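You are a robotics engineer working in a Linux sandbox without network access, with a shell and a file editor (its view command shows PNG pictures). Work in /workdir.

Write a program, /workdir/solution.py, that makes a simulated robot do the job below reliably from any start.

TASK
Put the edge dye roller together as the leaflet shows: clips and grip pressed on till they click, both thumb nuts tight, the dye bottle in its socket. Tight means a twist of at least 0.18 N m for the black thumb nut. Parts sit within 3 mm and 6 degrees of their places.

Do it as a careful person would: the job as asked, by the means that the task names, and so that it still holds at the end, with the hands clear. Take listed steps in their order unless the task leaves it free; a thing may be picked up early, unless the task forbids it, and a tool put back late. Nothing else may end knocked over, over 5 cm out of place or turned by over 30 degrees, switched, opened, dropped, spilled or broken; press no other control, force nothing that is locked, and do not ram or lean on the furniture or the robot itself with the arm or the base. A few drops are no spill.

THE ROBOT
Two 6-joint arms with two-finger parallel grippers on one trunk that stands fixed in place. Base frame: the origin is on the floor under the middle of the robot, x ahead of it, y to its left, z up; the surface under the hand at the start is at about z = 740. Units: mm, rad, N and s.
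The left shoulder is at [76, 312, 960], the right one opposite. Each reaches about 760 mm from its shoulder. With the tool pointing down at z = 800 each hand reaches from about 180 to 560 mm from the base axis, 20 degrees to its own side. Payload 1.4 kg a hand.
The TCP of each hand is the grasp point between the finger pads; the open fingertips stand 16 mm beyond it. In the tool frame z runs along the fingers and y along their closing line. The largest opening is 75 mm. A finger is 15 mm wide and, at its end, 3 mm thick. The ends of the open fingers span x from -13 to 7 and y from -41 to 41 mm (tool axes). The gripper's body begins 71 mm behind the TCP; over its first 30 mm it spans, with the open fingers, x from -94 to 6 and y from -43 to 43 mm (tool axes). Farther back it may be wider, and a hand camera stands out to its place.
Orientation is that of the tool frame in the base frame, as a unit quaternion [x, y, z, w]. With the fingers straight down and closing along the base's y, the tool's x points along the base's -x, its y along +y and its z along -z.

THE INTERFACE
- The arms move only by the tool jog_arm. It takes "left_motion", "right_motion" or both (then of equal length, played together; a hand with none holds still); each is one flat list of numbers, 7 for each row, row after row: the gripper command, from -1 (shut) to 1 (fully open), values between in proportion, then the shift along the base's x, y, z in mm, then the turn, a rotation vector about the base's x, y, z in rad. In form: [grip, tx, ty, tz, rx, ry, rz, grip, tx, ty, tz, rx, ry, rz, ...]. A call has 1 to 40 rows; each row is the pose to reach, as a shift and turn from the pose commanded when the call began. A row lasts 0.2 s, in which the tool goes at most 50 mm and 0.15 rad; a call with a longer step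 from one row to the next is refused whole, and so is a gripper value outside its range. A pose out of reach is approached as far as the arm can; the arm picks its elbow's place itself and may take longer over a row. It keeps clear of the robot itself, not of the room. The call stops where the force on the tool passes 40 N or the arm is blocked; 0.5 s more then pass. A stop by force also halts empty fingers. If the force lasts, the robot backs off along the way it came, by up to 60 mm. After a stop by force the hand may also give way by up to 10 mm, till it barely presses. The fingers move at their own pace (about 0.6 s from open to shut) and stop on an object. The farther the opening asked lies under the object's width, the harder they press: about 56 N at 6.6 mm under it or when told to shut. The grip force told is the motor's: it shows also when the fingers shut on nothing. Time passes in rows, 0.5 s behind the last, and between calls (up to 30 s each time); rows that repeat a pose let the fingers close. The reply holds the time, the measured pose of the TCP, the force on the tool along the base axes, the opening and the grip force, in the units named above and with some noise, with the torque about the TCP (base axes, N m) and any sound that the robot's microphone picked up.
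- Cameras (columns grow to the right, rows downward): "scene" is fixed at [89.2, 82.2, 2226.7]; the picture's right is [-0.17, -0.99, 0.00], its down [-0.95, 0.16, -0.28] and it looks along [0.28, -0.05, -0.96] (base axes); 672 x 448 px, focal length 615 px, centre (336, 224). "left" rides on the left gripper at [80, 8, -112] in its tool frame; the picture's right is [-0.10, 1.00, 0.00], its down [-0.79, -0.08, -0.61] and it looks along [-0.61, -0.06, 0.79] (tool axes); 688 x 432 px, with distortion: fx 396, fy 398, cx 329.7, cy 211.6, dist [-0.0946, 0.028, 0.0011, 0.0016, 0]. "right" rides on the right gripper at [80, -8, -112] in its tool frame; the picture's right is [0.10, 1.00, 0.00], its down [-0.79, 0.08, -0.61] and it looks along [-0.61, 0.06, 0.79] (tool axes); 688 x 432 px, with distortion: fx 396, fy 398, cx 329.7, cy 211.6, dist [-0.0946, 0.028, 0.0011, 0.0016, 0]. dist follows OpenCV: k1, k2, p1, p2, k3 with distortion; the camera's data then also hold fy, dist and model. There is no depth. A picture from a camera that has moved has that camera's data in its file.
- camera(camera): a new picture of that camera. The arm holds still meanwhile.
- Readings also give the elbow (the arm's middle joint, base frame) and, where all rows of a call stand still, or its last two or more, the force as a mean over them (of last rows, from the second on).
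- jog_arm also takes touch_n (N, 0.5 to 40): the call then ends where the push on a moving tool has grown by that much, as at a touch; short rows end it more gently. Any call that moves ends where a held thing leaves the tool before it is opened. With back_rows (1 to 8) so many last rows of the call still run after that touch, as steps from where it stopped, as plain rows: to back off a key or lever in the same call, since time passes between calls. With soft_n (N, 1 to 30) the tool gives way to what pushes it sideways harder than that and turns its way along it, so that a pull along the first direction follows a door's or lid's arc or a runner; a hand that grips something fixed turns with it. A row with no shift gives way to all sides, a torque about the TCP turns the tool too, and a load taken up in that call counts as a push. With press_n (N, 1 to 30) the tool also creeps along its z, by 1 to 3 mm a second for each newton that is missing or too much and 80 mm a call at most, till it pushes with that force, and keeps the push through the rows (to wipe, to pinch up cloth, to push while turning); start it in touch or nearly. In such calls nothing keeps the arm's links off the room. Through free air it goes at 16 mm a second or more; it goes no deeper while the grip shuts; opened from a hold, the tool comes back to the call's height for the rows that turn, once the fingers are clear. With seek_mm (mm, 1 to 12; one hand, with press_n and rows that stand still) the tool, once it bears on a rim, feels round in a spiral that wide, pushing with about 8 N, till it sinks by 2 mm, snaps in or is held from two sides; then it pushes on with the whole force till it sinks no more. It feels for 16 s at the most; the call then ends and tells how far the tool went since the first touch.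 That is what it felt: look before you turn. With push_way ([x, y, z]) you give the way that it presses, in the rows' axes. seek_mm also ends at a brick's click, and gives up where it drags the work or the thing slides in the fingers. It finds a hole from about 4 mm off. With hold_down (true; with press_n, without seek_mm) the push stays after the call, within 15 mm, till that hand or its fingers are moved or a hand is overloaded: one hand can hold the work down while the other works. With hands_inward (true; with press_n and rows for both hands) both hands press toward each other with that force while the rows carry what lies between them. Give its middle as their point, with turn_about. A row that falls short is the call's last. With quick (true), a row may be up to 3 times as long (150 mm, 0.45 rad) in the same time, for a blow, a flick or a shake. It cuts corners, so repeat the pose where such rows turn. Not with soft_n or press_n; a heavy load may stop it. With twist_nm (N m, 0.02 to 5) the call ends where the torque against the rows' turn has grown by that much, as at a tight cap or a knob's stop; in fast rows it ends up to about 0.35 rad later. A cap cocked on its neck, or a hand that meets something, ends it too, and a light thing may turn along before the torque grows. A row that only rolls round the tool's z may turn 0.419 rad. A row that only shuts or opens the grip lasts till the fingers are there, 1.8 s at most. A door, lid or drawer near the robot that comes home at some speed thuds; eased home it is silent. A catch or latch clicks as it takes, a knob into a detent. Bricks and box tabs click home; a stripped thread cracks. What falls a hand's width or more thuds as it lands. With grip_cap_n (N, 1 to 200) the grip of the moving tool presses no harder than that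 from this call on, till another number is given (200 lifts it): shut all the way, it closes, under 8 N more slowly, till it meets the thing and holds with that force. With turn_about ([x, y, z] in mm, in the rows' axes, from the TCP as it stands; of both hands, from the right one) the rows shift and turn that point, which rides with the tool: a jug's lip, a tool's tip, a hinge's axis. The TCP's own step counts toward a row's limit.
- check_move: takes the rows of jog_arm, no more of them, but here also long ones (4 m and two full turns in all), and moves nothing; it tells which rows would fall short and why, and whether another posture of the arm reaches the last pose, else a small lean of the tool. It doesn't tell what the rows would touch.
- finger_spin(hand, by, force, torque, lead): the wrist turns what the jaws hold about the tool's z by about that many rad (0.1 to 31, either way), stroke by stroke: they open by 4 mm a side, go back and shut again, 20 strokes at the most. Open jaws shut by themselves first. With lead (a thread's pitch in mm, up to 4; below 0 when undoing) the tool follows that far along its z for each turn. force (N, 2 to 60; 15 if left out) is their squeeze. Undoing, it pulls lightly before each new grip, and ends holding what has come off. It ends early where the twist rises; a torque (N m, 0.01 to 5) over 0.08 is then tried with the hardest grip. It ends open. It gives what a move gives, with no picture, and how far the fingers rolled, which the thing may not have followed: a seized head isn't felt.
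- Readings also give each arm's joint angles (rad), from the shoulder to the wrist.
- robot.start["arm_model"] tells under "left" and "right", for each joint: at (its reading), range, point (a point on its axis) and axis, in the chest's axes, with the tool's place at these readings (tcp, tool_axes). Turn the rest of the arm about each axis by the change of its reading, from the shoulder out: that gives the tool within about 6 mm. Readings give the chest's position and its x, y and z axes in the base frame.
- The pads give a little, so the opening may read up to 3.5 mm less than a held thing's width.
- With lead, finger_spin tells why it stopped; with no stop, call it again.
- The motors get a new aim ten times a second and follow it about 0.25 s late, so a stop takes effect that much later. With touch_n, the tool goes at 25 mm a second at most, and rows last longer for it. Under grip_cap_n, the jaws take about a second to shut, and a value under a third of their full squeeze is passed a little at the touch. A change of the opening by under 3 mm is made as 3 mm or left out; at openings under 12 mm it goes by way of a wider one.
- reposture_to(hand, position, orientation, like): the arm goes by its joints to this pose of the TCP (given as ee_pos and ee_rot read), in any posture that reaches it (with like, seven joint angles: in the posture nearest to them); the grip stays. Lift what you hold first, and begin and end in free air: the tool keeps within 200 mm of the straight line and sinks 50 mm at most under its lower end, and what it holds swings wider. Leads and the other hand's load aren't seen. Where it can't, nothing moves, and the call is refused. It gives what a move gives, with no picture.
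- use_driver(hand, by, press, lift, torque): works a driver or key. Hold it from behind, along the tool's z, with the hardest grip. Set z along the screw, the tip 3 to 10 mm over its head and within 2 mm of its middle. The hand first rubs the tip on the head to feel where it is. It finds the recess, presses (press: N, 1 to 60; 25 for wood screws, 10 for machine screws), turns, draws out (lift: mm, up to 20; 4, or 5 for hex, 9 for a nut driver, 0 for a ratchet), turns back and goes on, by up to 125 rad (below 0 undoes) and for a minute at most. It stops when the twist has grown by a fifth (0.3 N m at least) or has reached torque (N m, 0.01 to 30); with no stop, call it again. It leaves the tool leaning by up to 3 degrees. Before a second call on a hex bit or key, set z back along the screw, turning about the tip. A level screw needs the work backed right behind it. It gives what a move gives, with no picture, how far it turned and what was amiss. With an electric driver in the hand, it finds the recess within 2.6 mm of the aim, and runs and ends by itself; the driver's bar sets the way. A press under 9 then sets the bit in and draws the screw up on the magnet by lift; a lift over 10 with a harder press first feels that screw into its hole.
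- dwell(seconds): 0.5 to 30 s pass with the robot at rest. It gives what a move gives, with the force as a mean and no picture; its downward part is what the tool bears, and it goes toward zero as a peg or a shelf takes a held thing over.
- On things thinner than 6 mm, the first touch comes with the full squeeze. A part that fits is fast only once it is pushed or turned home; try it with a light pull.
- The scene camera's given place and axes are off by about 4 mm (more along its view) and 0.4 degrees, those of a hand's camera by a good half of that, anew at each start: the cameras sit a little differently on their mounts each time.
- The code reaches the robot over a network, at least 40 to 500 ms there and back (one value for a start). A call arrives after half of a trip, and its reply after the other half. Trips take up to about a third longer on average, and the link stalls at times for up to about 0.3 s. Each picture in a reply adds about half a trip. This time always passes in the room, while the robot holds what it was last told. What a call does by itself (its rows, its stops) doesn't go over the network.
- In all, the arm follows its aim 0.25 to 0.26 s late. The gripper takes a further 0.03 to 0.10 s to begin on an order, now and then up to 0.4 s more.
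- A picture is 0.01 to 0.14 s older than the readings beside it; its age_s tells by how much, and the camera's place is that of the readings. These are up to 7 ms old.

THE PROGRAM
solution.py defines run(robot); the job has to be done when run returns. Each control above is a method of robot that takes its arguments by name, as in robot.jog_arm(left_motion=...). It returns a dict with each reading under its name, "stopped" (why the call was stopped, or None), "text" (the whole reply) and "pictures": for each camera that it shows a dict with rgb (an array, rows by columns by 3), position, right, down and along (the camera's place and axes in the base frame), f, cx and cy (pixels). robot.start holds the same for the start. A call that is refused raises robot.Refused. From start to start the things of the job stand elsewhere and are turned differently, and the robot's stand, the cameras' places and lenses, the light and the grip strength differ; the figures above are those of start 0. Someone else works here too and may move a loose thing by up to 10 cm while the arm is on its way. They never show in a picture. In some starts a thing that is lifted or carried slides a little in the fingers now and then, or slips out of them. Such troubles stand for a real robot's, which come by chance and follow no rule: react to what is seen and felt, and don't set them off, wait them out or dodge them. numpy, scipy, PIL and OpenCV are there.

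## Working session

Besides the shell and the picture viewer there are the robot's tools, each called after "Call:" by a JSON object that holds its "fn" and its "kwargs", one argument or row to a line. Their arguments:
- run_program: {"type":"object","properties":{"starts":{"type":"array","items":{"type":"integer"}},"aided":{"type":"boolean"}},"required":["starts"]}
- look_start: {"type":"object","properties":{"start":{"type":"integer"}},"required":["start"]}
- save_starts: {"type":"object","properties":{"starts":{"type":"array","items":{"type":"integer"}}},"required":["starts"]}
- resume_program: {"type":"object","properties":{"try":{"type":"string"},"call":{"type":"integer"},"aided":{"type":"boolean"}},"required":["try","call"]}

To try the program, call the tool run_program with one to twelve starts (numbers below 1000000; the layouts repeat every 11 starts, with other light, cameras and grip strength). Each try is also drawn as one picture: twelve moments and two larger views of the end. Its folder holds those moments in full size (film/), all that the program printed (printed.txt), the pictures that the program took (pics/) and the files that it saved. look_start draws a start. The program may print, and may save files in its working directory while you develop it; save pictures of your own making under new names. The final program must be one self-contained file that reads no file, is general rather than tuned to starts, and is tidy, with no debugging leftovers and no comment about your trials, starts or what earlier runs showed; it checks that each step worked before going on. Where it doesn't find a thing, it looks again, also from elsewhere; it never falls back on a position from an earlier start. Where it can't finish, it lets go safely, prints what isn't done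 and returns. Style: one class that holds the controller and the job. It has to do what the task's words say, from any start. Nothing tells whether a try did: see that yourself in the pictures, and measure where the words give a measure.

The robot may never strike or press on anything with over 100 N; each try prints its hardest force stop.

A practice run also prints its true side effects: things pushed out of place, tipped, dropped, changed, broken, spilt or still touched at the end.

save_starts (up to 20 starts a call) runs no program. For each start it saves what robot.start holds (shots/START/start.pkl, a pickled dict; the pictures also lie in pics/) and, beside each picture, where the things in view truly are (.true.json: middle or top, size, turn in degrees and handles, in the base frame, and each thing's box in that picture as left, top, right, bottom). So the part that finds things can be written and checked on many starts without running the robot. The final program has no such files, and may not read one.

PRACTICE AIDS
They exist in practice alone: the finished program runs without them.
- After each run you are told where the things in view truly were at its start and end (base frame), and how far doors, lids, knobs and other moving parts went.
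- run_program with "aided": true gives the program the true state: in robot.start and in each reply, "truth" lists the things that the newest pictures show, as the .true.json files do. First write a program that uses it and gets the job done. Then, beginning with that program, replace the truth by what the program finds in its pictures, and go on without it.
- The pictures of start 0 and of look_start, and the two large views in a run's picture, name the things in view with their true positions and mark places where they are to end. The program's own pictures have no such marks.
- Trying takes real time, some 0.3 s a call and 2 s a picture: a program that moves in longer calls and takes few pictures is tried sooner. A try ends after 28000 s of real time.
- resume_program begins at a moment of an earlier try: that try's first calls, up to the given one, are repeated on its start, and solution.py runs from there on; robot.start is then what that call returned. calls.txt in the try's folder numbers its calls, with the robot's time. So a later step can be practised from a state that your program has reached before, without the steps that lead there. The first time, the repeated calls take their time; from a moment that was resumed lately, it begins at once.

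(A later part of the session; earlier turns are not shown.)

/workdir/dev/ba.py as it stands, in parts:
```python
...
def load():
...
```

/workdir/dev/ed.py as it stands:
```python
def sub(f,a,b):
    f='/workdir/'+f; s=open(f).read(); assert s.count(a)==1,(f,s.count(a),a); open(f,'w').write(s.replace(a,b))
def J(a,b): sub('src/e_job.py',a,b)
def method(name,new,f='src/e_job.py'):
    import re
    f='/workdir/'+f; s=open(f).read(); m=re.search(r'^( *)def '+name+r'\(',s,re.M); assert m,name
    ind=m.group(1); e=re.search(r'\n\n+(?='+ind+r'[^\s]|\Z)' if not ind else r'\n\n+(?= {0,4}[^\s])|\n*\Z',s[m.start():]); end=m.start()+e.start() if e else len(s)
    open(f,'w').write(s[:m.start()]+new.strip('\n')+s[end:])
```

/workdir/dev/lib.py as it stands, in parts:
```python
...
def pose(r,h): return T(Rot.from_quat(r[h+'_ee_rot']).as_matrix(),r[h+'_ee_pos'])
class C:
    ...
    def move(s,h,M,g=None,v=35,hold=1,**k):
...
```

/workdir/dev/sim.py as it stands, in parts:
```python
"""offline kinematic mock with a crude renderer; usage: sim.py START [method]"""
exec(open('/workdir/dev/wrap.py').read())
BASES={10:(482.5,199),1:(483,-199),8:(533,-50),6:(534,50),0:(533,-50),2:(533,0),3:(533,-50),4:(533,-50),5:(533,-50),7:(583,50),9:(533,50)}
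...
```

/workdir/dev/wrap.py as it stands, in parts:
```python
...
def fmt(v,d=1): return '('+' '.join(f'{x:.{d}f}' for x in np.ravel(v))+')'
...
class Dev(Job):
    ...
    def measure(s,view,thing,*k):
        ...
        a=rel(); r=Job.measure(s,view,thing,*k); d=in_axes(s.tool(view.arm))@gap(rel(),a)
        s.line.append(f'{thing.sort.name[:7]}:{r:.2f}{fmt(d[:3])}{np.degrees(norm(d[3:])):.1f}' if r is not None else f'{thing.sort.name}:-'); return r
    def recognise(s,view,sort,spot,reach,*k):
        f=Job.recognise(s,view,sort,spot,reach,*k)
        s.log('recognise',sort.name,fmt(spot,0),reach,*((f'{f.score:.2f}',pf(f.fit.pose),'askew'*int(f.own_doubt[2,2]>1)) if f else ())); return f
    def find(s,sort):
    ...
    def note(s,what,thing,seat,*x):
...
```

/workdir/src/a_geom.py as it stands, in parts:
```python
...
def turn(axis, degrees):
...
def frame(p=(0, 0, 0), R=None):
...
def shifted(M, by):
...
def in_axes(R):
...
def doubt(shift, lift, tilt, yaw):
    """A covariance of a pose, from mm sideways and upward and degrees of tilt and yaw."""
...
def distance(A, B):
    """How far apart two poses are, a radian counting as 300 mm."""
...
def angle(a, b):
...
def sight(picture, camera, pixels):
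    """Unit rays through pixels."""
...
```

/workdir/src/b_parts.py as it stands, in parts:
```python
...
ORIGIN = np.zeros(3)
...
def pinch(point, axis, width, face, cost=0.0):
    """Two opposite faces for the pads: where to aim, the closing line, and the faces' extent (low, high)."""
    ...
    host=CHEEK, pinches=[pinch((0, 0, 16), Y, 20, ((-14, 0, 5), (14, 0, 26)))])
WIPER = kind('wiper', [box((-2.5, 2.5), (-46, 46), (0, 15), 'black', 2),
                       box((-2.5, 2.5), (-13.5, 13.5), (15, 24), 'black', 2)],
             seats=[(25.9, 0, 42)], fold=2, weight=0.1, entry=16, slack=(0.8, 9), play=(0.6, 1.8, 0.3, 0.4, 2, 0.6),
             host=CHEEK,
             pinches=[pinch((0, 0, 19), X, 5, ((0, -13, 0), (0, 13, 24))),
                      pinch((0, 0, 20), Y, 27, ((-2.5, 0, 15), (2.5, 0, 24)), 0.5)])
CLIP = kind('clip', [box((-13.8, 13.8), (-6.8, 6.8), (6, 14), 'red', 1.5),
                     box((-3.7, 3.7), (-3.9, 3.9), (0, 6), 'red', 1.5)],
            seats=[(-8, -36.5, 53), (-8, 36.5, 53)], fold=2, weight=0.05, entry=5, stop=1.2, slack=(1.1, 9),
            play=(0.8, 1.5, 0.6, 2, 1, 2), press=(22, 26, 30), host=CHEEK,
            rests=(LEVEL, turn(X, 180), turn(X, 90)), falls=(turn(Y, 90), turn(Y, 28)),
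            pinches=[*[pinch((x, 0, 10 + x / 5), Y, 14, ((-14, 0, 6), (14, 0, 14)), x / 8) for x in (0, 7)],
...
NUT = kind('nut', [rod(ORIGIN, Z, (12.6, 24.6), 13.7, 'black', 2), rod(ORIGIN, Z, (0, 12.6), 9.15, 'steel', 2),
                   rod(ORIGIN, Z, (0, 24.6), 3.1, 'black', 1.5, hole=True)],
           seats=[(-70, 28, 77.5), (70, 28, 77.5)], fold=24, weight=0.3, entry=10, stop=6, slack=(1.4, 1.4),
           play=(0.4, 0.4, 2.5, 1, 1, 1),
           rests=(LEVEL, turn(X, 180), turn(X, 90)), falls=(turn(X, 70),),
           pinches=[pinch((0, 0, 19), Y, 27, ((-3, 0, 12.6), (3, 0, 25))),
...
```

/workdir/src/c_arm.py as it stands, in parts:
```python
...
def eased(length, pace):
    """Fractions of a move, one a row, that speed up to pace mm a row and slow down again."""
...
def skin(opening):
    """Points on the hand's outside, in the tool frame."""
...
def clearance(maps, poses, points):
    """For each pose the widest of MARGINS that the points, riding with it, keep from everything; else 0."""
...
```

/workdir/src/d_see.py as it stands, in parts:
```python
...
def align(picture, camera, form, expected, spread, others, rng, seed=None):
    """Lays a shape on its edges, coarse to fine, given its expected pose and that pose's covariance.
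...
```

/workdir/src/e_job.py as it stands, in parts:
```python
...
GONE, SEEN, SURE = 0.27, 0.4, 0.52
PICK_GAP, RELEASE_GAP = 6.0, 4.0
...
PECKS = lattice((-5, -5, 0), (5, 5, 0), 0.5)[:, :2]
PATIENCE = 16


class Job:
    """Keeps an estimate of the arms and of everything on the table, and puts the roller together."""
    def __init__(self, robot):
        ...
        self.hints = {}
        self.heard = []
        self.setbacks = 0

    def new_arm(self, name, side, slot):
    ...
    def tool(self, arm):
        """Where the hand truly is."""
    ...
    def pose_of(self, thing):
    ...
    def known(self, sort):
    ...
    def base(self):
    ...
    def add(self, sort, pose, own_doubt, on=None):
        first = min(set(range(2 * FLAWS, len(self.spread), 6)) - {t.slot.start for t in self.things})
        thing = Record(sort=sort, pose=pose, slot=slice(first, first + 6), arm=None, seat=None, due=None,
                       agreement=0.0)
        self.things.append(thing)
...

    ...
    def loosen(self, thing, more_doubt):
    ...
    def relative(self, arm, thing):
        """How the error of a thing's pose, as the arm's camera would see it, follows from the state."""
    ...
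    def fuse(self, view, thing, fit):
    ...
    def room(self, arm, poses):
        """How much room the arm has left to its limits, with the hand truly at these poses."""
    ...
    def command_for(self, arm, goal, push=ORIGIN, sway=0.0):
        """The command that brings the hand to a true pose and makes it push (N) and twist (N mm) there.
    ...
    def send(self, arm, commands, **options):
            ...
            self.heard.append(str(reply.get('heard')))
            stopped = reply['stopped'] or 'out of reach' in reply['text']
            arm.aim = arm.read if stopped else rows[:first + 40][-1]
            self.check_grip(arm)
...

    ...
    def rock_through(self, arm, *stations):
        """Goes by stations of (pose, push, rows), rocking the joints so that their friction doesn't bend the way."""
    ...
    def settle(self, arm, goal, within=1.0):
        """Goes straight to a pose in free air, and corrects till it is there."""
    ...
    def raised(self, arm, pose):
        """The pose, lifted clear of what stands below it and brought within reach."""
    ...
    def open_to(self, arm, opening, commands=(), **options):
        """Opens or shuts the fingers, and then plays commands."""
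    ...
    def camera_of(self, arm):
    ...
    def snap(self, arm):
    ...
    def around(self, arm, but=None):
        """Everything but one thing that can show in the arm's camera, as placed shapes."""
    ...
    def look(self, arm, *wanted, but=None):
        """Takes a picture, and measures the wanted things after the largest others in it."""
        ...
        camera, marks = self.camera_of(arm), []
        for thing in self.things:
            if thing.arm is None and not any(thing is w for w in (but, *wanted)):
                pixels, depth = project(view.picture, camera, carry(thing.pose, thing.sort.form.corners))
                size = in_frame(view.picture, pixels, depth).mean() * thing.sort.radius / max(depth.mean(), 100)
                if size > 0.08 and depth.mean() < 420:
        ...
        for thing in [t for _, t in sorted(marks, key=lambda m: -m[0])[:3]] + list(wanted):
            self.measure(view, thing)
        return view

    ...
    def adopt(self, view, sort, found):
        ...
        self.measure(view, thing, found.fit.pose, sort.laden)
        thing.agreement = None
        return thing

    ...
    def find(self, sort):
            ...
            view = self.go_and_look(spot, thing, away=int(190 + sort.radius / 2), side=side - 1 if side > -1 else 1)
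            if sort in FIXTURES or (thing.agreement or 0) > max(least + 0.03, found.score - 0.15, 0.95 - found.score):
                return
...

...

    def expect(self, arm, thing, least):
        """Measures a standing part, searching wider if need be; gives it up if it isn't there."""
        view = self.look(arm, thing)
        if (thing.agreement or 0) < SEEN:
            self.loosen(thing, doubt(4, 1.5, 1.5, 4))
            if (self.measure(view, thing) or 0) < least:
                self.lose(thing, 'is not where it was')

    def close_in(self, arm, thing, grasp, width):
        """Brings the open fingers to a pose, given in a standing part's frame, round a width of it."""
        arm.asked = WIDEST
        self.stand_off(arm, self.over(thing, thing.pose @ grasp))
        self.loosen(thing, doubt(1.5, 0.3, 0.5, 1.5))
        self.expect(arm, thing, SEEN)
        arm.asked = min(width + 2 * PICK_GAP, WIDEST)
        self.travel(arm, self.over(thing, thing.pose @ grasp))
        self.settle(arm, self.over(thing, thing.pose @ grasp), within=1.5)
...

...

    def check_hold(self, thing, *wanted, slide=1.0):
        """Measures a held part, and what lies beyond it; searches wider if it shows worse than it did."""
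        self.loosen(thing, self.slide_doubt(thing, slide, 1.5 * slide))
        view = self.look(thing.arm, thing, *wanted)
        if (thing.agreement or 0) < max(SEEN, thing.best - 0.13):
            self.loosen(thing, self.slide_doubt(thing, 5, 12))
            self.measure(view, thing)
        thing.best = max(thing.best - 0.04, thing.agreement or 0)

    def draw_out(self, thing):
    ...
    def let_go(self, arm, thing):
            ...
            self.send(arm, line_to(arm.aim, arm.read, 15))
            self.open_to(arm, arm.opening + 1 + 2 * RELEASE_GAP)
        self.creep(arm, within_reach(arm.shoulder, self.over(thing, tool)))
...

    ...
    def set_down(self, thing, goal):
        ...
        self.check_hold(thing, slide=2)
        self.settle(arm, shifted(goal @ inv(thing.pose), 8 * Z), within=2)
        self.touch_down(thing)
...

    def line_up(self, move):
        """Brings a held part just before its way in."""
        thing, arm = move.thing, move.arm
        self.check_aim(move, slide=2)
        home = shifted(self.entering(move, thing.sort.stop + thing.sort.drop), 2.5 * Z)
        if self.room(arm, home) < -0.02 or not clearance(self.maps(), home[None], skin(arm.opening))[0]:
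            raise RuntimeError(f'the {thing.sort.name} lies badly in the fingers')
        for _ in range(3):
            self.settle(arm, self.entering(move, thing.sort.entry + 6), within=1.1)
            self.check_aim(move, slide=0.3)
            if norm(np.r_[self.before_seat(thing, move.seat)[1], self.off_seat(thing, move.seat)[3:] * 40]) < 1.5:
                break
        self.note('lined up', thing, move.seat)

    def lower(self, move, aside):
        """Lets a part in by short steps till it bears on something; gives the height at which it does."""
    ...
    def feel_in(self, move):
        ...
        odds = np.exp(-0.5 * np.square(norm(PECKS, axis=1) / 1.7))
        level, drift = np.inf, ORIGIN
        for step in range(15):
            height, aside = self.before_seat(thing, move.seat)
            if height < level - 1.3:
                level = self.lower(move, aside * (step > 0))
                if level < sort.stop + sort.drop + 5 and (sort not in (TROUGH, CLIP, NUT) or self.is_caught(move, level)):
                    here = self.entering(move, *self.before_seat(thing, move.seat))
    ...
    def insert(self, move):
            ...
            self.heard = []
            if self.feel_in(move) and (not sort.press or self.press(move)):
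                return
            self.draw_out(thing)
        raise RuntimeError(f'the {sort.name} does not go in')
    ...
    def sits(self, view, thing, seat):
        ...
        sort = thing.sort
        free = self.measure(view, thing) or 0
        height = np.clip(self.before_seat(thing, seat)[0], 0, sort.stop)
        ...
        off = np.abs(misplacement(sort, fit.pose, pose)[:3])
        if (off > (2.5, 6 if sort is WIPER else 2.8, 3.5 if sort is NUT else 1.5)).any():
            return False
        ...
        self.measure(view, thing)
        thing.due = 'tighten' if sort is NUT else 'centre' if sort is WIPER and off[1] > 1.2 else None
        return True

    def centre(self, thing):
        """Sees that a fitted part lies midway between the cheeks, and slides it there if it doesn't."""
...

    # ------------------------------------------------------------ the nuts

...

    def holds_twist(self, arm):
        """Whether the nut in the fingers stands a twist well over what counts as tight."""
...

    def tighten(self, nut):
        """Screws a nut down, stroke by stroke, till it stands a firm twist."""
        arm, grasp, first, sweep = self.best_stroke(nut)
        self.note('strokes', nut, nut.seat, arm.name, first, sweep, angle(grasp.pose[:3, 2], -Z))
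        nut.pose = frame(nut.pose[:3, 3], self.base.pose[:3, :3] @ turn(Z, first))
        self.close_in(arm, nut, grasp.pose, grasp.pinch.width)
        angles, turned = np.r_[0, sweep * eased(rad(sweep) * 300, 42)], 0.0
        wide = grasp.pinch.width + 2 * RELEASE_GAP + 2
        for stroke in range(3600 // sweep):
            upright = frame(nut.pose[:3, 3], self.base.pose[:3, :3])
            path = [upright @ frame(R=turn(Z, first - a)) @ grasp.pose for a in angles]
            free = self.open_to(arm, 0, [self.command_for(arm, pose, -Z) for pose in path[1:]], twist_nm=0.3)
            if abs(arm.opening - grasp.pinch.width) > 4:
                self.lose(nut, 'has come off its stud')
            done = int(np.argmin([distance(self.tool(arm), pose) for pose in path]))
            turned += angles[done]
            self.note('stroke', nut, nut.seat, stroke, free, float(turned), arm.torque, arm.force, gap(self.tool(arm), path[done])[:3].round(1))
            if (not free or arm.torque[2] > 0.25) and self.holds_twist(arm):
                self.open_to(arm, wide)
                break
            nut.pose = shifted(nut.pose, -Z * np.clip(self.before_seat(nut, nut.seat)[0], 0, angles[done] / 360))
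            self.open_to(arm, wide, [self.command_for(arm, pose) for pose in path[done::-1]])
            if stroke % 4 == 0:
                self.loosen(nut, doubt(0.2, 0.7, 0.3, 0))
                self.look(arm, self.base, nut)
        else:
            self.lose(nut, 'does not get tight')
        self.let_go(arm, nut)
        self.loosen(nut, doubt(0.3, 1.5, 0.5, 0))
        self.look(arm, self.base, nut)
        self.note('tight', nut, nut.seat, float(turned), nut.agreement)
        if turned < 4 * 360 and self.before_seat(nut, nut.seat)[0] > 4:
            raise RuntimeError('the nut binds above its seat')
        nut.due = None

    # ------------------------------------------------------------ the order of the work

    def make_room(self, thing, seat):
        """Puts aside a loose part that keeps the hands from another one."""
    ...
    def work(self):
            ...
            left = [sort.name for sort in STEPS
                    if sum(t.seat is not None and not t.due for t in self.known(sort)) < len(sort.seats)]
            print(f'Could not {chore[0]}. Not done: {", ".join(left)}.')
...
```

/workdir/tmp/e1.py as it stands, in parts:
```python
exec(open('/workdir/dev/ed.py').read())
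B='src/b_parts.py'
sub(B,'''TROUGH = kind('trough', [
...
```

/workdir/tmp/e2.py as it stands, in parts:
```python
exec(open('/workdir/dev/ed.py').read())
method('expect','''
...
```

```bash
cd /workdir; sed -n '/^\[4[89][0-9] .*PICK nut/,/^\[58[0-9]/p' runs/015_start120/log.txt | cut -c1-175 | head -100; echo; sed -n '/PICK trough/,/^\[76 /p' runs/015_start118/log.txt | cut -c1-175 | head -50
```

```text
[492 1064s] PICK nut (663.1 -46.7 748.7)(-0.0 -0.2 -0.0) left seat 1 cost 5.6 w 27 skew (0 0 0) z (0.77 -0.21 -0.61) x (-0.59 0.16 -0.79) -> z (0.57 -0.56 -0.61) x (-0.43 0.43
       pic494 l nut:0.59(-1.0 -0.1 -0.3)0.6
       pic497 l roller :0.63(-1.6 0.5 -0.5)0.3 nut:0.48(-0.9 1.1 0.7)0.3
       pic499 l roller :0.58(0.6 -0.2 0.8)0.3 nut:0.61(0.3 0.7 -0.4)0.2
       pic502 l roller :0.52(-0.1 -0.2 -0.1)0.1 nut:0.59(0.3 -0.0 -0.1)0.2
       pic505 l roller :0.57(1.0 -0.7 -0.1)0.1 nut:0.53(-0.6 -0.5 0.1)0.0
       pic510 l roller :0.61(0.2 0.5 -0.2)0.2 nut:0.60(1.7 -0.5 0.3)1.0
[510 1094s] held open 26.3 vs plan (-0.7 -0.1 1.5)(0.0 -1.3 -0.1)
       pic512 l roller :0.54(1.2 -0.4 -1.4)0.1 fence:0.61(-0.7 0.4 0.4)0.2 plate:0.72(0.0 0.2 0.2)0.2 nut:0.60(0.1 -0.3 -0.2)0.7 base:0.47(0.1 -0.0 -0.0)0.1
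       pic514 l roller :0.55(-1.1 -0.2 0.2)0.2 fence:0.62(-0.3 -1.3 0.4)0.1 plate:0.78(-0.1 -0.1 0.1)0.1 nut:0.64(0.1 -0.1 0.0)0.1 base:0.50(0.1 -0.3 -0.1)0.0
       pic517 l roller :0.56(0.8 0.0 -0.3)0.1 fence:0.62(-0.1 -0.0 0.3)0.0 plate:0.77(-0.1 0.2 0.1)0.1 nut:0.63(0.2 -0.3 -0.0)0.2 base:0.50(0.1 -0.1 0.0)0.0
[517 1106s] lined up nut 1 (-0.8 -0.6 16.6)(-0.3 -0.3 -0.0) F (1.3 0.2 0.2) lag (-0.5 0.4 0.2)
[518 1108s] lower nut 1 (1.6 -0.6 12.3)(0.0 -0.2 -0.0) F (-1.4 0.0 -0.2) lag (1.3 -0.5 0.7)
[519 1110s] lower nut 1 (2.6 -1.2 10.2)(-0.0 -0.5 -0.0) F (3.5 1.0 0.4) lag (2.3 -1.1 2.9)
[520 1112s] lower nut 1 (4.4 1.4 9.2)(-0.0 -0.8 -0.0) F (-3.2 -0.6 0.4) lag (3.9 1.5 4.0)
[523 1120s] wiggle nut 1 (1.8 1.8 9.2)(0.0 -0.1 -0.0) [-3.6  6.2] 9.84 F (0.1 0.5 0.6) lag (3.7 -0.1 4.8)
[524 1123s] peck nut 1 (-1.1 0.0 9.0)(0.1 0.1 0.0) [-0.5 -0.5  0. ] 2.0 F (1.6 0.5 1.3) lag (7.7 -1.0 12.0)
[525 1127s] peck nut 1 (0.4 -1.0 8.7)(-0.0 0.1 0.0) [ 0.7 -1.2  0. ] 2.0 F (-0.2 -0.4 1.3) lag (7.9 -1.3 11.9)
[526 1131s] peck nut 1 (-0.2 1.9 8.6)(-0.3 -0.4 -0.0) [-0.2  0.8  0. ] 2.0 F (-1.9 0.3 2.7) lag (8.1 -0.1 12.0)
[527 1135s] peck nut 1 (0.2 -0.8 8.9)(0.0 -0.1 -0.0) [-0.9 -2.1  0. ] 2.0 F (1.2 -0.3 1.2) lag (9.3 -0.2 12.5)
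[528 1139s] peck nut 1 (-2.9 -0.3 8.5)(0.0 -0.0 -0.0) [-2.8 -0.9  0. ] 2.0 F (-0.3 -0.9 1.7) lag (8.1 -1.0 12.0)
[529 1143s] peck nut 1 (1.1 -0.4 8.3)(-0.1 0.0 0.0) [ 1.8 -1.8  0. ] 2.0 F (-1.7 0.5 2.0) lag (7.6 -0.1 12.1)
[530 1147s] peck nut 1 (-1.4 0.2 8.6)(0.0 -0.1 -0.0) [-1.8  1.   0. ] 2.0 F (2.1 0.3 2.6) lag (8.6 -2.2 12.3)
[531 1151s] peck nut 1 (1.8 -1.9 8.0)(-0.0 -0.0 -0.0) [ 2.5 -1.8  0. ] 2.0 F (0.0 -0.2 1.0) lag (7.5 -1.6 11.9)
[532 1155s] peck nut 1 (-0.3 -2.0 8.6)(-0.1 -0.2 -0.0) [-0.8 -3.1  0. ] 2.0 F (-0.3 -0.2 2.7) lag (8.6 -0.4 12.8)
[533 1159s] peck nut 1 (-2.5 1.3 8.3)(-0.2 0.1 0.0) [-1.5  2.   0. ] 2.0 F (-2.3 -0.4 3.0) lag (7.3 -2.0 12.3)
[534 1162s] peck nut 1 (2.9 0.6 8.3)(-0.0 0.0 -0.0) [3.4 0.4 0. ] 2.0 F (-1.7 0.4 1.7) lag (7.7 -1.3 12.5)
[535 1166s] peck nut 1 (0.8 3.1 8.7)(-0.1 -0.2 -0.0) [-0.1  3.4  0. ] 2.0 F (-0.2 -0.6 1.6) lag (9.1 -1.7 12.8)
[536 1170s] peck nut 1 (-0.0 -1.9 8.5)(-0.1 -0.3 -0.0) [-1.6 -2.9  0. ] 2.0 F (1.1 0.0 1.2) lag (9.7 -0.5 12.7)
[537 1174s] peck nut 1 (-2.9 -2.6 8.3)(-0.0 -0.3 -0.0) [-3.2 -3.4  0. ] 2.0 F (-0.6 -0.6 0.9) lag (8.3 -0.7 12.4)
       pic539 l roller :0.54(0.2 -1.5 -0.8)0.2 plate:0.74(0.0 0.0 0.5)0.1 fence:0.65(-0.4 0.2 0.1)0.1 nut:0.61(0.5 -0.5 -0.2)0.2 base:0.47(0.1 -0.0 -0.0)0.0
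       pic542 l roller :0.56(0.3 0.1 -0.5)0.1 fence:0.63(-0.4 -0.6 0.4)0.1 plate:0.77(-0.1 0.2 0.1)0.0 nut:0.62(0.1 -0.1 0.1)0.3 base:0.53(0.0 -0.1 -0.0)0.0
       pic545 l roller :0.54(-0.2 0.1 -0.3)0.1 fence:0.63(-0.2 -0.6 0.3)0.1 plate:0.78(-0.1 0.1 0.1)0.0 nut:0.62(-0.0 0.1 0.0)0.2 base:0.51(0.0 -0.1 -0.0)0.0
[545 1187s] lined up nut 1 (-1.0 1.0 15.8)(-0.1 -0.3 -0.0) F (-1.0 0.4 -0.7) lag (-0.9 0.6 -0.1)
[546 1189s] lower nut 1 (0.1 1.1 11.1)(0.0 -0.0 -0.0) F (0.3 0.0 -0.1) lag (-0.0 1.3 0.4)
[547 1191s] lower nut 1 (3.2 0.3 9.1)(-0.0 -0.7 -0.0) F (-2.5 0.5 -0.1) lag (2.7 0.5 3.1)
[548 1193s] lower nut 1 (3.9 -0.2 9.0)(-0.1 -1.0 -0.0) F (-0.9 0.1 0.1) lag (3.4 -0.0 4.9)
[551 1200s] wiggle nut 1 (0.6 -0.7 9.2)(-0.1 -0.0 -0.0) [-4.7  5.8] 10.45 F (-1.4 0.3 0.1) lag (3.3 -1.0 4.8)
[552 1204s] peck nut 1 (-0.8 1.7 8.4)(-0.0 0.2 0.0) [-0.5  0.5  0. ] 2.0 F (-2.0 -0.4 3.5) lag (8.0 -0.3 11.4)
[553 1208s] peck nut 1 (0.2 -1.4 8.9)(-0.0 -0.2 -0.0) [-0.4 -1.5  0. ] 2.0 F (1.6 -1.2 1.1) lag (8.6 -1.5 12.5)
[554 1212s] peck nut 1 (1.4 0.7 8.6)(-0.1 0.2 0.0) [1.3 0.7 0. ] 2.0 F (1.6 -1.0 2.7) lag (8.4 -1.4 12.3)
[555 1216s] peck nut 1 (-1.6 -0.9 8.6)(-0.0 0.1 0.0) [-2.1 -0.7  0. ] 2.0 F (0.8 -0.1 1.8) lag (8.7 -1.7 12.2)
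[556 1220s] peck nut 1 (0.4 2.2 8.6)(-0.1 0.0 -0.0) [0.7 2.  0. ] 2.0 F (-0.6 0.6 2.4) lag (7.8 -1.2 12.2)
[557 1224s] peck nut 1 (2.6 -1.0 8.5)(0.1 -0.2 -0.0) [ 2.5 -1.6  0. ] 2.0 F (1.3 0.4 3.2) lag (8.3 -1.0 12.3)
[558 1228s] peck nut 1 (-1.5 -0.3 8.8)(-0.1 -0.2 -0.0) [-2.6  0.2  0. ] 2.0 F (-0.3 0.1 1.7) lag (9.2 -2.0 12.3)
[559 1232s] peck nut 1 (-3.8 1.4 8.3)(-0.1 0.3 0.0) [-3.   1.5  0. ] 2.0 F (-1.8 0.4 1.3) lag (7.5 -1.6 11.8)
[560 1236s] peck nut 1 (0.8 -2.2 8.4)(-0.0 -0.1 -0.0) [ 0.5 -2.9  0. ] 2.0 F (-1.9 0.7 2.5) lag (8.5 -0.8 12.2)
[561 1240s] peck nut 1 (2.7 1.8 8.4)(-0.0 -0.2 -0.0) [1.9 2.2 0. ] 2.0 F (0.3 0.4 2.7) lag (8.9 -2.0 12.2)
[562 1243s] peck nut 1 (-2.7 2.4 8.5)(-0.2 0.2 0.0) [-1.4  3.   0. ] 2.0 F (-2.2 0.0 2.0) lag (6.9 -2.0 12.1)
[563 1247s] peck nut 1 (-0.1 -2.6 8.4)(-0.1 -0.2 -0.0) [-1.2 -2.7  0. ] 2.0 F (-2.8 -0.3 2.5) lag (9.2 -1.4 12.2)
[564 1251s] peck nut 1 (-2.8 -0.7 8.8)(-0.2 -0.3 -0.0) [-3.3 -1.9  0. ] 2.0 F (-0.6 0.3 1.3) lag (8.5 -0.2 12.4)
[565 1255s] peck nut 1 (0.7 2.9 8.8)(-0.3 0.1 0.0) [0.2 3.1 0. ] 2.0 F (0.4 -0.7 2.6) lag (8.7 -1.5 12.4)
       pic567 l roller :0.56(1.1 -1.2 -1.2)0.1 fence:0.62(-0.4 0.2 0.5)0.1 plate:0.70(-0.0 0.2 0.1)0.0 nut:0.63(-0.5 0.6 -0.0)0.9 base:0.46(0.1 -0.1 -0.0)0.0
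       pic570 l roller :0.55(0.4 -0.1 -0.1)0.0 fence:0.62(-0.3 -0.2 0.3)0.1 plate:0.76(-0.1 0.3 0.1)0.0 nut:0.64(-0.1 0.0 0.1)0.1 base:0.55(0.1 -0.0 0.0)0.0
[570 1264s] lined up nut 1 (-0.0 0.4 15.7)(-0.4 -0.0 -0.0) F (1.0 -0.3 -0.5) lag (-0.2 0.6 -0.1)
[571 1266s] lower nut 1 (0.4 0.7 12.4)(0.1 -0.3 -0.0) F (-0.3 0.1 0.6) lag (0.1 0.7 1.8)
[572 1268s] lower nut 1 (0.6 -0.1 9.4)(0.1 -0.3 -0.0) F (-0.9 0.3 -0.4) lag (0.4 -0.1 2.0)
[573 1270s] lower nut 1 (0.9 -0.5 8.9)(-0.1 -0.5 -0.0) F (-1.2 -0.4 0.7) lag (0.6 -0.3 4.5)
[576 1277s] wiggle nut 1 (1.5 -0.9 5.6)(-0.1 -0.1 -0.0) [-5.9  1.7] 7.6 F (7.8 -0.6 -1.9) lag (6.6 -1.0 1.4)
[577 1280s] lower nut 1 (1.5 -1.4 4.8)(-0.2 0.1 0.0) F (-2.6 -0.2 0.2) lag (1.6 -0.8 6.5)
[580 1287s] wiggle nut 1 (1.6 -1.4 4.9)(-0.0 -0.0 -0.0) [1.5 1.7] 0.21 F (-1.0 0.5 1.0) lag (3.3 -0.6 4.9)

[38 113s] PICK trough (373.7 335.6 747.9)(11.0 0.2 -0.2) left seat 0 cost 4.1 w 52 skew (0 0 0) z (0.49 0.09 -0.87) x (-0.85 -0.17 -0.50) -> z (0.50 0.00 -0.87) x (-0.87 -0.00
       pic40 l parts b:0.60(-0.5 2.0 0.1)0.3 cheek:0.72(-0.0 0.0 0.0)0.1 cheek:0.66(0.1 0.5 -0.6)0.5 trough:0.60(2.5 0.6 -0.3)0.4
       pic43 l parts b:0.61(-0.4 0.0 0.9)0.1 cheek:0.69(0.4 -0.1 -0.2)0.1 cheek:0.67(0.4 -0.1 -0.3)0.1 trough:0.22(0.0 0.0 0.0)0.0 trough:0.36(0.0 0.0 0.0)0.0
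       pic45 l parts b:0.60(-0.6 -0.7 -0.1)0.1 cheek:0.71(-0.2 0.1 0.0)0.1 cheek:0.62(0.2 -0.1 -0.2)0.0 trough:0.37(0.0 0.0 0.0)0.0
       pic48 l parts b:0.58(0.3 0.1 0.3)0.1 cheek:0.68(0.3 -0.1 -0.2)0.1 cheek:0.69(0.2 -0.1 -0.2)0.0 trough:0.44(4.9 0.8 1.3)1.3
[48 132s] held open 51.0 vs plan (-3.7 -0.2 2.1)(-0.1 -1.2 -0.3)
       pic50 l roller :0.55(0.8 0.1 0.0)0.1 trough:0.32(0.0 0.0 0.0)0.0 base:0.60(-0.2 0.2 0.9)0.3 trough:0.40(-6.5 1.0 0.6)3.6
       pic53 l roller :0.56(2.2 0.8 0.1)0.2 trough:0.48(-0.3 0.0 0.2)0.2 base:0.63(-0.1 0.3 0.5)0.1
[53 144s] lined up trough 0 (-1.0 -0.4 19.8)(-0.0 0.1 -0.1) F (0.7 0.5 -0.1) lag (0.1 0.3 0.1)
[54 147s] lower trough 0 (0.9 0.3 14.4)(0.1 -0.0 0.1) F (0.6 0.0 -0.3) lag (0.7 0.0 -0.4)
[55 150s] lower trough 0 (-0.5 -0.7 9.3)(-0.1 -0.0 0.0) F (-4.0 4.8 -0.4) lag (-0.7 -0.8 -0.2)
[56 152s] lower trough 0 (1.5 0.3 9.0)(-0.0 -0.0 -0.1) F (-4.1 2.9 2.2) lag (2.5 -0.5 6.9)
[57 156s] peck trough 0 (-1.9 0.2 8.0)(0.1 0.5 0.0) [-0.5 -0.5  0. ] 3.5 F (0.8 -1.4 4.6) lag (9.0 -6.2 18.8)
[58 160s] peck trough 0 (0.1 -0.4 8.1)(-0.0 0.3 -0.4) [ 0.6 -1.3  0. ] 3.5 F (0.3 -0.8 4.4) lag (9.8 -6.1 20.0)
[59 164s] peck trough 0 (-0.8 2.2 7.2)(-0.0 0.4 0.6) [0.1 1.5 0. ] 3.5 F (-2.9 2.7 3.8) lag (9.5 -6.2 19.0)
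[60 168s] peck trough 0 (0.4 -1.3 8.0)(-0.0 0.2 0.1) [ 1.2 -2.6  0. ] 3.5 F (0.1 0.5 3.8) lag (9.4 -5.6 20.7)
[61 172s] peck trough 0 (0.0 0.9 7.2)(0.0 0.7 -0.4) [1.8 1.1 0. ] 3.5 F (-0.7 -0.2 3.2) lag (8.9 -7.2 19.9)
[62 176s] peck trough 0 (-0.7 -2.1 7.6)(-0.1 0.3 0.5) [ 0.2 -3.   0. ] 3.5 F (-0.5 0.9 2.4) lag (9.5 -6.0 20.3)
[63 180s] peck trough 0 (0.7 0.8 7.2)(-0.1 0.7 -0.1) [ 3.5 -0.6  0. ] 3.5 F (-0.5 0.8 4.0) lag (7.8 -5.5 19.9)
[64 182s]    !! left hand out of reach, approached as far as the arm can: row 6 (row 6: the arm can't take that pose from this posture; short by 9.0 mm and 0.035 rad)
[64 182s] peck trough 0 (0.8 0.3 8.5)(-0.0 0.3 -0.2) [ 4.8 -1.9  0. ] 3.5 F (-0.7 0.6 0.9) lag (1.3 -0.7 2.1)
[65 184s]    !! left hand out of reach, approached as far as the arm can: row 6 (row 6: the arm can't take that pose from this posture; short by 9.0 mm and 0.017 rad)
[65 184s] peck trough 0 (4.3 0.9 11.1)(-0.5 -0.0 1.0) [ 5.1 -3.   0. ] 3.5 F (0.7 -0.8 -1.0) lag (1.3 -0.8 2.1)
[66 186s]    !! left hand out of reach, approached as far as the arm can: row 5 (row 5: the arm is stretched; short by 5.0 mm and 0.035 rad)
[66 186s] peck trough 0 (5.1 -0.0 11.6)(-0.2 -0.4 0.0) [ 4.4 -4.4  0. ] 3.5 F (-0.6 1.1 -0.7) lag (1.3 -0.8 2.1)
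[67 190s] peck trough 0 (-0.2 -1.9 7.8)(0.3 0.1 -0.4) [-1.6 -4.5  0. ] 3.5 F (-0.8 2.2 3.2) lag (11.6 -4.5 20.5)
[68 194s] peck trough 0 (-3.6 -2.0 7.5)(0.2 0.2 0.5) [-3.  -3.4  0. ] 3.5 F (2.2 -1.0 3.9) lag (9.6 -5.7 20.2)
[69 198s] peck trough 0 (-3.2 -1.0 7.5)(0.1 0.1 -0.2) [-2.8 -0.8  0. ] 3.5 F (1.7 -1.1 3.3) lag (9.9 -7.3 20.2)
[70 202s] peck trough 0 (0.6 -1.5 7.7)(0.2 0.1 -0.6) [ 2.8 -3.3  0. ] 3.5 F (0.3 0.1 5.0) lag (8.1 -5.3 20.5)
[71 205s]    !! left hand out of reach, approached as far as the arm can: row 12 (row 12: the arm can't take that pose from this posture; short by 8.0 mm and 0.035 rad)
       pic72 l roller :0.57(1.4 0.1 0.6)0.1 trough:0.53(-1.4 0.0 0.2)0.9 base:0.64(-0.3 0.1 0.7)0.2
       pic75 l roller :0.54(0.5 0.7 -0.7)0.1 trough:0.47(0.0 -0.1 0.1)0.4 base:0.62(-0.2 0.1 0.1)0.1
[75 210s] lined up trough 0 (0.3 -0.6 25.6)(-0.5 -0.4 -0.2) F (-2.0 1.1 -0.7) lag (-0.4 0.0 1.6)
[76 213s] lower trough 0 (-1.0 -0.5 21.4)(0.1 0.0 -0.3) F (-1.8 2.0 0.6) lag (-1.2 -0.6 0.8)
```

```bash
cd /workdir; mkdir -p old/src_015; cp src/*.py old/src_015/; cat > tmp/e30.py <<'EOF'
exec(open('/workdir/dev/ed.py').read())
sub('src/b_parts.py',"""[box((-2.5, 2.5), (-46, 46), (0, 15), 'black', 2),
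                       box((-2.5, 2.5), (-13.5, 13.5), (15, 24), 'black', 2)]""","""[box((-2.3, 2.3), (-45.8, 45.8), (0.5, 15.2), 'black', 2),
                       box((-1.4, 1.4), (-13.7, 13.7), (15.2, 23.7), 'black', 2)]""")
method('measure','''
    def fit_of(self, view, thing, more_doubt, seed=None, form=None):
        rows = self.relative(view.arm, thing)
        spread = rows @ self.spread @ rows.T + rows[:, thing.slot] @ more_doubt @ rows[:, thing.slot].T
        return align(view.picture, self.camera_of(view.arm), form or thing.sort.form, self.pose_of(thing), spread,
                     self.around(view.arm, thing), self.rng, seed)

    def measure(self, view, thing, seed=None, form=None):
        """Corrects the estimate by a thing's edges; gives how well they agree, 0 if it is out of sight."""
        fit = self.fit_of(view, thing, np.zeros((6, 6)), seed, form)
        thing.agreement = fit.agreement if fit else 0.0
        if thing.agreement > SEEN:
            self.fuse(view, thing, fit)
        return thing.agreement

    def search_wider(self, view, thing, more_doubt):
        """Takes a fit that lies farther off than expected, if it is clearly the better one."""
        fit = self.fit_of(view, thing, more_doubt)
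        if fit and fit.agreement > thing.agreement + 0.04:
            thing.agreement = fit.agreement
            if fit.agreement > SEEN:
                self.loosen(thing, more_doubt)
                self.fuse(view, thing, fit)
''')
J("        thing.agreement = None\n","")
J("(thing.agreement or 0) > max(least + 0.03","thing.agreement > max(least + 0.03")
method('expect','''
    def expect(self, arm, thing, least):
        """Measures a standing part, searching wider if need be; gives it up if it isn't there."""
        view = self.look(arm, thing)
        if thing.agreement < SURE:
            self.search_wider(view, thing, doubt(4, 1.5, 1.5, 4))
        if thing.agreement < least:
            self.lose(thing, 'is not where it was')

    def opening_round(self, thing, tool, width, least):
        """How far to open the fingers round a width of a part: well clear of it, where there is room."""
        maps = self.maps(thing)
        openings = [min(width + 2 * each, WIDEST) for each in (12, 9, least)]
        return next((each for each in openings if clearance(maps, tool[None], skin(each))[0] > 2), openings[-1])
''')
J("        arm.asked = min(width + 2 * PICK_GAP, WIDEST)\n","        arm.asked = self.opening_round(thing, thing.pose @ grasp, width, PICK_GAP)\n")
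J("self.open_to(arm, arm.opening + 1 + 2 * RELEASE_GAP)","self.open_to(arm, self.opening_round(thing, tool, arm.opening + 1, RELEASE_GAP))")
method('check_hold','''
    def check_hold(self, thing, *wanted, slide=1.0):
        """Measures a held part, and what lies beyond it; searches wider if it shows worse than it did."""
        self.loosen(thing, self.slide_doubt(thing, slide, 1.5 * slide))
        view = self.look(thing.arm, thing, *wanted)
        if thing.agreement < max(SEEN, thing.best - 0.1):
            self.search_wider(view, thing, self.slide_doubt(thing, 5, 12))
        thing.best = max(thing.best - 0.04, thing.agreement)
''')
J("self.settle(arm, shifted(goal @ inv(thing.pose), 8 * Z), within=2)","self.settle(arm, self.raised(arm, goal @ inv(thing.pose)), within=2)")
method('line_up','''
    def line_up(self, move):
        """Brings a held part just before its way in."""
        thing, arm, maps = move.thing, move.arm, self.maps()
        self.check_aim(move, slide=2)
        for _ in range(3):
            home = shifted(self.entering(move, thing.sort.stop + thing.sort.drop), 2.5 * Z)
            if self.room(arm, home) < -0.02 or not clearance(maps, home[None], skin(arm.opening))[0]:
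                raise RuntimeError(f'the {thing.sort.name} lies badly in the fingers')
            self.settle(arm, self.entering(move, thing.sort.entry + 6), within=1.1)
            self.check_aim(move, slide=0.3)
            if norm(np.r_[self.before_seat(thing, move.seat)[1], self.off_seat(thing, move.seat)[3:] * 40]) < 1.5:
                break
        self.note('lined up', thing, move.seat)
''')
J("""        level, drift = np.inf, ORIGIN
""","""        level, drift, deep = np.inf, ORIGIN, sort.stop + sort.drop + 5
""")
J("""            if height < level - 1.3:
""","""            if height < level - 1.3 or height < deep - 0.5 < level:
""")
J("if level < sort.stop + sort.drop + 5 and (sort not in","if level < deep and (sort not in")
method('press','''
    def bring_midway(self, move):
        """Slides a part that is in its slot to the middle of its play along the base's y."""
        for _ in range(3):
            self.check_aim(move, slide=1)
            off = self.before_seat(move.thing, move.seat)[1][1]
            if abs(off) < 1:
                break
            self.slide(move.arm, -off)

    def press(self, move):
        """Pushes a part on, harder each time; tells whether it was heard to snap."""
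        thing, arm = move.thing, move.arm
        for force in thing.sort.press:
            here, push = self.tool(arm), force * self.way_in(thing.sort)
            self.rock_through(arm, (here, push, 9), (here, push, 3), (here, ORIGIN, 5))
            self.note('press', thing, move.seat, force)
            if any(sound in words for words in self.heard for sound in ('snap', 'click')):
                return True
        return False
''')
J("""            if self.feel_in(move) and (not sort.press or self.press(move)):
                return
""","""            if self.feel_in(move):
                if sort in (WIPER, CLIP):
                    self.bring_midway(move)
                if not sort.press or self.press(move):
                    return
""")
J("free = self.measure(view, thing) or 0","free = self.measure(view, thing)")
J("6 if sort is WIPER else 2.8","1.9 if sort is WIPER else 2.8")
J("thing.due = 'tighten' if sort is NUT else 'centre' if sort is WIPER and off[1] > 1.2 else None\n","")
J("""        self.measure(view, thing)
                return True""","""        self.measure(view, thing)
        return True""")
s=open('/workdir/src/e_job.py').read()
a=s.index("    def centre(self"); b=s.index("    # ------------------------------------------------------------ the nuts"); s=s[:a]+s[b:]
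a=s.index("    def holds_twist("); b=s.index("    def tighten("); s=s[:a]+s[b:]
open('/workdir/src/e_job.py','w').write(s)
method('tighten','''
    def tighten(self, nut):
        """Screws a nut down, stroke by stroke, till a firm twist stops two of them, the second at once."""
        arm, grasp, first, sweep = self.best_stroke(nut)
        self.note('strokes', nut, nut.seat, arm.name, first, sweep, angle(grasp.pose[:3, 2], -Z))
        nut.pose = frame(nut.pose[:3, 3], self.base.pose[:3, :3] @ turn(Z, first))
        self.close_in(arm, nut, grasp.pose, grasp.pinch.width)
        turned, stops = 0.0, 0
        wide = grasp.pinch.width + 2 * RELEASE_GAP + 2
        for stroke in range(3600 // sweep):
            upright = frame(nut.pose[:3, 3], self.base.pose[:3, :3])
            angles = np.arange(0, 31, 2) if stops else np.r_[0, sweep * eased(rad(sweep) * 300, 42)]
            path = [upright @ frame(R=turn(Z, first - a)) @ grasp.pose for a in angles]
            self.open_to(arm, 0, [self.command_for(arm, pose, -Z) for pose in path[1:]], twist_nm=FIRM_TWIST)
            stops = stops + 1 if 'torque' in self.halt else 0
            if abs(arm.opening - grasp.pinch.width) > 4:
                self.lose(nut, 'has come off its stud')
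            done = int(np.argmin([distance(self.tool(arm), pose) for pose in path]))
            turned += angles[done]
            self.note('stroke', nut, nut.seat, stroke, stops, float(turned), arm.torque, arm.force, gap(self.tool(arm), path[done])[:3].round(1))
            if stops == 2:
                break
            nut.pose = shifted(nut.pose, -Z * np.clip(self.before_seat(nut, nut.seat)[0], 0, angles[done] / 360))
            self.open_to(arm, wide, [self.command_for(arm, pose) for pose in path[done::-1]])
            if stroke % 4 == 0:
                self.loosen(nut, doubt(0.2, 0.7, 0.3, 0))
                self.look(arm, self.base, nut)
        else:
            self.lose(nut, 'does not get tight')
        self.open_to(arm, wide)
        self.let_go(arm, nut)
        self.loosen(nut, doubt(0.3, 1.5, 0.5, 0))
        self.look(arm, self.base, nut)
        self.note('tight', nut, nut.seat, float(turned), nut.agreement)
        if turned < 4 * 360 and self.before_seat(nut, nut.seat)[0] > 4:
            raise RuntimeError('the nut binds above its seat')
        nut.tight = True
''')
J("PATIENCE = 16\n","FIRM_TWIST = 0.33\nPATIENCE = 16\n")
J("""            stopped = reply['stopped'] or 'out of reach' in reply['text']
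""","""            self.halt = str(reply['stopped'] or '')
            stopped = self.halt or 'out of reach' in reply['text']
""")
J("        self.heard = []\n        self.setbacks = 0","        self.heard = []\n        self.halt = ''\n        self.setbacks = 0")
J("""seat=None, due=None,
                       agreement=0.0)""","""seat=None, tight=False,
                       agreement=0.0)""")
J("""        for thing in self.things:
            if thing.due:
                return f'{thing.due} the {thing.sort.name}', getattr(self, thing.due), thing
""","""        for nut in self.known(NUT):
            if nut.seat is not None and not nut.tight:
                return 'tighten the nut', self.tighten, nut
""")
J("t.seat is not None and not t.due for t","t.seat is not None and (t.tight or sort is not NUT) for t")
sub('dev/wrap.py',"if r is not None else f'{thing.sort.name}:-'); return r","); return r\n    def search_wider(s,view,thing,d):\n        a=inv(s.tool(view.arm))@s.pose_of(thing); Job.search_wider(s,view,thing,d); d=in_axes(s.tool(view.arm))@gap(inv(s.tool(view.arm))@s.pose_of(thing),a)\n        s.line.append(f'WIDE:{thing.agreement:.2f}{fmt(d[:3])}{np.degrees(norm(d[3:])):.1f}')")
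EOF
python3 tmp/e30.py; grep -n "agreement or 0\|\.due\b" src/*.py; sed -n '/def sits/,/the nuts/p' src/e_job.py; python3 - <<'EOF'
import pickle
f=open('/workdir/runs/015_start117/mv.pkl','rb'); seen=set()
for i in range(2000):
    try: n,name,k,r=pickle.load(f)
    except EOFError: break
    if r['stopped'] not in seen: seen.add(r['stopped']); print(n,repr(r['stopped']))
EOF
cat dev/sim.py
```

```text
src/a_geom.py:293:    contrast = np.nan_to_num(norm(line.due, axis=1))[:, None]
src/a_geom.py:296:    alike = (slope * unit(np.nan_to_num(line.due))[:, None]).sum(2) / (size + 1e-6)
src/d_see.py:39:    known = np.nan_to_num(norm(line.due, axis=1)) > 45
src/d_see.py:151:            known = np.nan_to_num(norm(line.due, axis=1)) > 45
    def sits(self, view, thing, seat):
        """Whether a picture shows a part in its seat as well as anywhere near it; if so, it counts as fitted."""
        sort = thing.sort
        free = self.measure(view, thing)
        height = np.clip(self.before_seat(thing, seat)[0], 0, sort.stop)
        pose = shifted(nudged(thing.pose, -self.off_seat(thing, seat)), -height * self.way_in(sort))
        rows = self.riding(pose, self.base) - self.riding(pose, view.arm)
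        fit = align(view.picture, self.camera_of(view.arm), sort.form, pose, sort.play + rows @ self.spread @ rows.T,
                    self.around(view.arm, thing), self.rng)
        self.note('released', thing, seat, f'{free:.2f}', f'{fit.agreement:.2f}' if fit else None, fit and misplacement(sort, fit.pose, pose)[:3].round(1))
        if not fit or fit.agreement < max(SEEN - 0.05, free - 0.05):
            return False
        off = np.abs(misplacement(sort, fit.pose, pose)[:3])
        if (off > (2.5, 1.9 if sort is WIPER else 2.8, 3.5 if sort is NUT else 1.5)).any():
            return False
        self.count_in(thing, seat)
        self.measure(view, thing)
        return True

    # ------------------------------------------------------------ the nuts
1 None
429 'stopped in row 14 (left hand): the torque grew by the amount asked; the commanded pose is now the measured one'
434 'stopped in row 4 (left hand): the torque grew by the amount asked; the commanded pose is now the measured one'
617 'stopped in row 12 (left hand): the torque grew by the amount asked; the commanded pose is now the measured one'
748 'stopped in row 5 (left hand): the torque grew by the amount asked; the commanded pose is now the measured one'
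"""offline kinematic mock with a crude renderer; usage: sim.py START [method]"""
exec(open('/workdir/dev/wrap.py').read())
BASES={10:(482.5,199),1:(483,-199),8:(533,-50),6:(534,50),0:(533,-50),2:(533,0),3:(533,-50),4:(533,-50),5:(533,-50),7:(583,50),9:(533,50)}
def layout(st):
    f=f'/workdir/dev/layout{st}.pkl'
    if os.path.exists(f): return [[KINDS[n],M] for n,M in pickle.load(open(f,'rb'))]
    T=json.load(open(f'/workdir/shots/{st}/pics/000_scene.true.json'))['things']; W=[[BASE,frame((*BASES[st],740))]]
    for x in T:
        s=NAMES[x['name']]; R=turn(Z,x['yaw']+90)
        if s is WIPER or s is PLATE:
            b=PARTS_BOARD if s is WIPER else ROLLER_REST; q=[p for r,p in b.riders if r is s][0]
            M=frame(np.r_[(x['centre']-R@np.array(q,float))[:2],740],R); W.append([b,M]); W+=[[r,M@frame(p)] for r,p in b.riders]
        if s in LOOSE:
            if x['tilt']>60: R=R@turn(X,90 if x['tilt']<130 else 180)
            W.append([s,resting(s,R,np.r_[x['centre'][:2],x['foot_top_z'][0]])])
    return W
RAYS={}
def render(p,cam,items):
    h,w=p['rgb'].shape[:2]; key=(p['f'],p['cx'])
    if key not in RAYS:
        r=sight(p,np.eye(4),np.stack(np.meshgrid(np.arange(w),np.arange(h)),-1).reshape(-1,2)).reshape(h,w,3); RAYS[key]=r.astype('f')
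    rays=RAYS[key]; im=np.tile(np.float32(TONES['table']),(h,w,1)); zb=np.full((h,w),1e9,'f'); eye=cam[:3,3]
    for form,M in items:
        for so in form.solids:
            C=carry(M,so.corners); px,d=project(p,cam,C)
            if d.min()<4: continue
            lo=np.clip(px.min(0)-8,0,(w,h)).astype(int); hi=np.clip(px.max(0)+9,0,(w,h)).astype(int)
            if (hi-lo).min()<1: continue
            sl=np.s_[lo[1]:hi[1],lo[0]:hi[0]]; L=inv(M)@cam; n=(so.planes[:,:3]@L[:3,:3]).astype('f')
            slope=rays[sl]@n.T+1e-9; t=-(so.planes[:,:3]@L[:3,3]+so.planes[:,3]).astype('f')/slope
            ent=np.where(slope<0,t,0); k=ent.argmax(-1); e=ent.max(-1); hit=(e<np.where(slope>0,t,1e9).min(-1))&(e<zb[sl])&(e>0)
            tone=np.nan_to_num(np.array(TONES[so.tone],float),nan=150); sh=0.75+0.3*(so.planes[:,:3]@M[:3,:3].T)@unit((0.5,0.3,0.8))
            zb[sl][hit]=e[hit]; im[sl][hit]=sh[k[hit],None]*tone
    return np.clip(cv2.GaussianBlur(im,(0,0),0.8)+rng.normal(size=im.shape)*1.5,0,255).astype(np.uint8)
class Sim:
    class Refused(Exception): pass
    def __init__(s,st):
        s.start=pickle.load(open(f'/workdir/shots/{st}/start.pkl','rb')); s.W=layout(st%11); s.st={k:v for k,v in s.start.items() if k!='pictures'}; s.st['text']=''
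        s.cmd={h:lib.pose(s.st,h) for h in('left','right')}; s.mount={h:inv(s.cmd[h])@given_camera(s.start['pictures'][h]) for h in s.cmd}
        s.at=dict(s.cmd); s.held={h:None for h in s.cmd}; s.w={h:75. for h in s.cmd}; s.n=0; s.turns={}
        s.start=dict(s.start,pictures={h:s.camera(h)['pictures'][h] for h in('left','right','scene')})
    def camera(s,camera):
        p=dict(s.start['pictures'][camera]); items=[(k.form,M) for k,M in s.W]
        if camera=='scene': cam=given_camera(p)
        else:
            cam=s.at[camera]@s.mount[camera]; p.update(position=cam[:3,3],right=cam[:3,0],down=cam[:3,1],along=cam[:3,2]); items+=hand_items(s.at[camera],s.w[camera])[1:]
        p['rgb']=render(p,cam,items); s.n+=1; s.st['clock']+=.3
        return {'pictures':{camera:p},'text':'','stopped':None}
    def seated(s,t): return any(norm((s.W[0][1]@q-t[1])[:3,3])<2 for q in t[0].seats)
    def jog_arm(s,left_motion=None,right_motion=None,**k):
        s.n+=1; s.st=dict(s.st,text='',stopped=None,heard=None)
        for h,m in(('left',left_motion),('right',right_motion)):
            if m is None: continue
            m=np.array(m).reshape(-1,7); assert 0<len(m)<=40 and abs(m[:,0]).max()<=1; M0=prev=s.cmd[h]; s.st['clock']+=len(m)*.2+.8
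            for r in m:
                F=nudged(M0,r[1:]); g=gap(F,prev); assert norm(g[:3])<50 and norm(g[3:])<.15,'step'
                if inverse(lib.SH[h],F)[1]<-.03: print('unreachable row',s.n,h,F[:3,3])
                prev=F; ask=(r[0]+1)*37.5
                if s.held[h] and ask>s.w[h]+1: s.held[h]=None
                if not s.held[h]:
                    if ask<s.w[h]-1:
                        for t in s.W:
                            for q in t[0].pinches:
                                for S in t[0].spins:
                                    L=inv(F)@t[1]@S
                                    if not s.held[h] and abs((L[:3,:3]@q.axis)[1])>.98 and norm(carry(L,q.point)-(0,0,9))<10 and ask<q.width<s.w[h]+1: s.held[h]=(t,inv(F)@t[1]); s.w[h]=q.width-1
                    if not s.held[h]: s.w[h]=ask
                else:
                    t=s.held[h][0]; Jq=jacobian(lib.SH[h],inverse(lib.SH[h],F)[0]); F=nudged(F,-Jq@(Jq[2]*t[0].weight/1000/STIFFNESS)); M=F@s.held[h][1]
                    for seat in t[0].seats:
                        d=(inv(s.W[0][1]@seat)@M)[:3,3]; over=d@t[0].way
                        if t[0] is NUT and norm(d)<40:
                            s.turns[id(t)]=s.turns.get(id(t),0)+('twist_nm' in k)*abs(g[5])/6.283; over+=max(0,6-2*s.turns[id(t)]); s.st[h+'_ft_torque']=[0,0,.6*(s.turns[id(t)]>3)]
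                        was=(inv(s.W[0][1]@seat)@t[1])[:3,3]
                        if norm(np.cross(was,t[0].way))<4 and norm(was)<25:
                            if over>0: F=shifted(F,-t[0].way*over)
                            side=d-t[0].way*(d@t[0].way)
                            if was@t[0].way>-t[0].entry: F=shifted(F,np.clip(side,-.8,.8)-side); F=frame(F[:3,3],F[:3,:3]) if over<3 or t[0] is NUT else shifted(t[1]@inv(s.held[h][1]),0)
                            if over>8 and t[0].press: s.st['heard']='snap'
                    F=shifted(F,Z*max(0,740-lowest(t[0].form,F@s.held[h][1]))); t[1]=F@s.held[h][1]
            s.cmd[h]=prev; s.at[h]=F; s.st[h+'_ee_pos']=list(F[:3,3]); s.st[h+'_ee_rot']=list(Rotation.from_matrix(F[:3,:3]).as_quat()); s.st[h+'_gripper_width']=s.w[h]
        return s.st
if __name__=='__main__':
    st=int(sys.argv[1]); d=f'/workdir/runs/sim{st}'; os.system(f'rm -rf {d}'); os.makedirs(d); os.chdir(d); sim=Sim(st); sim.n=0
    j=Dev(sim)
    j.go(j.work,int(sys.argv[2]) if len(sys.argv)>2 else 550)
```

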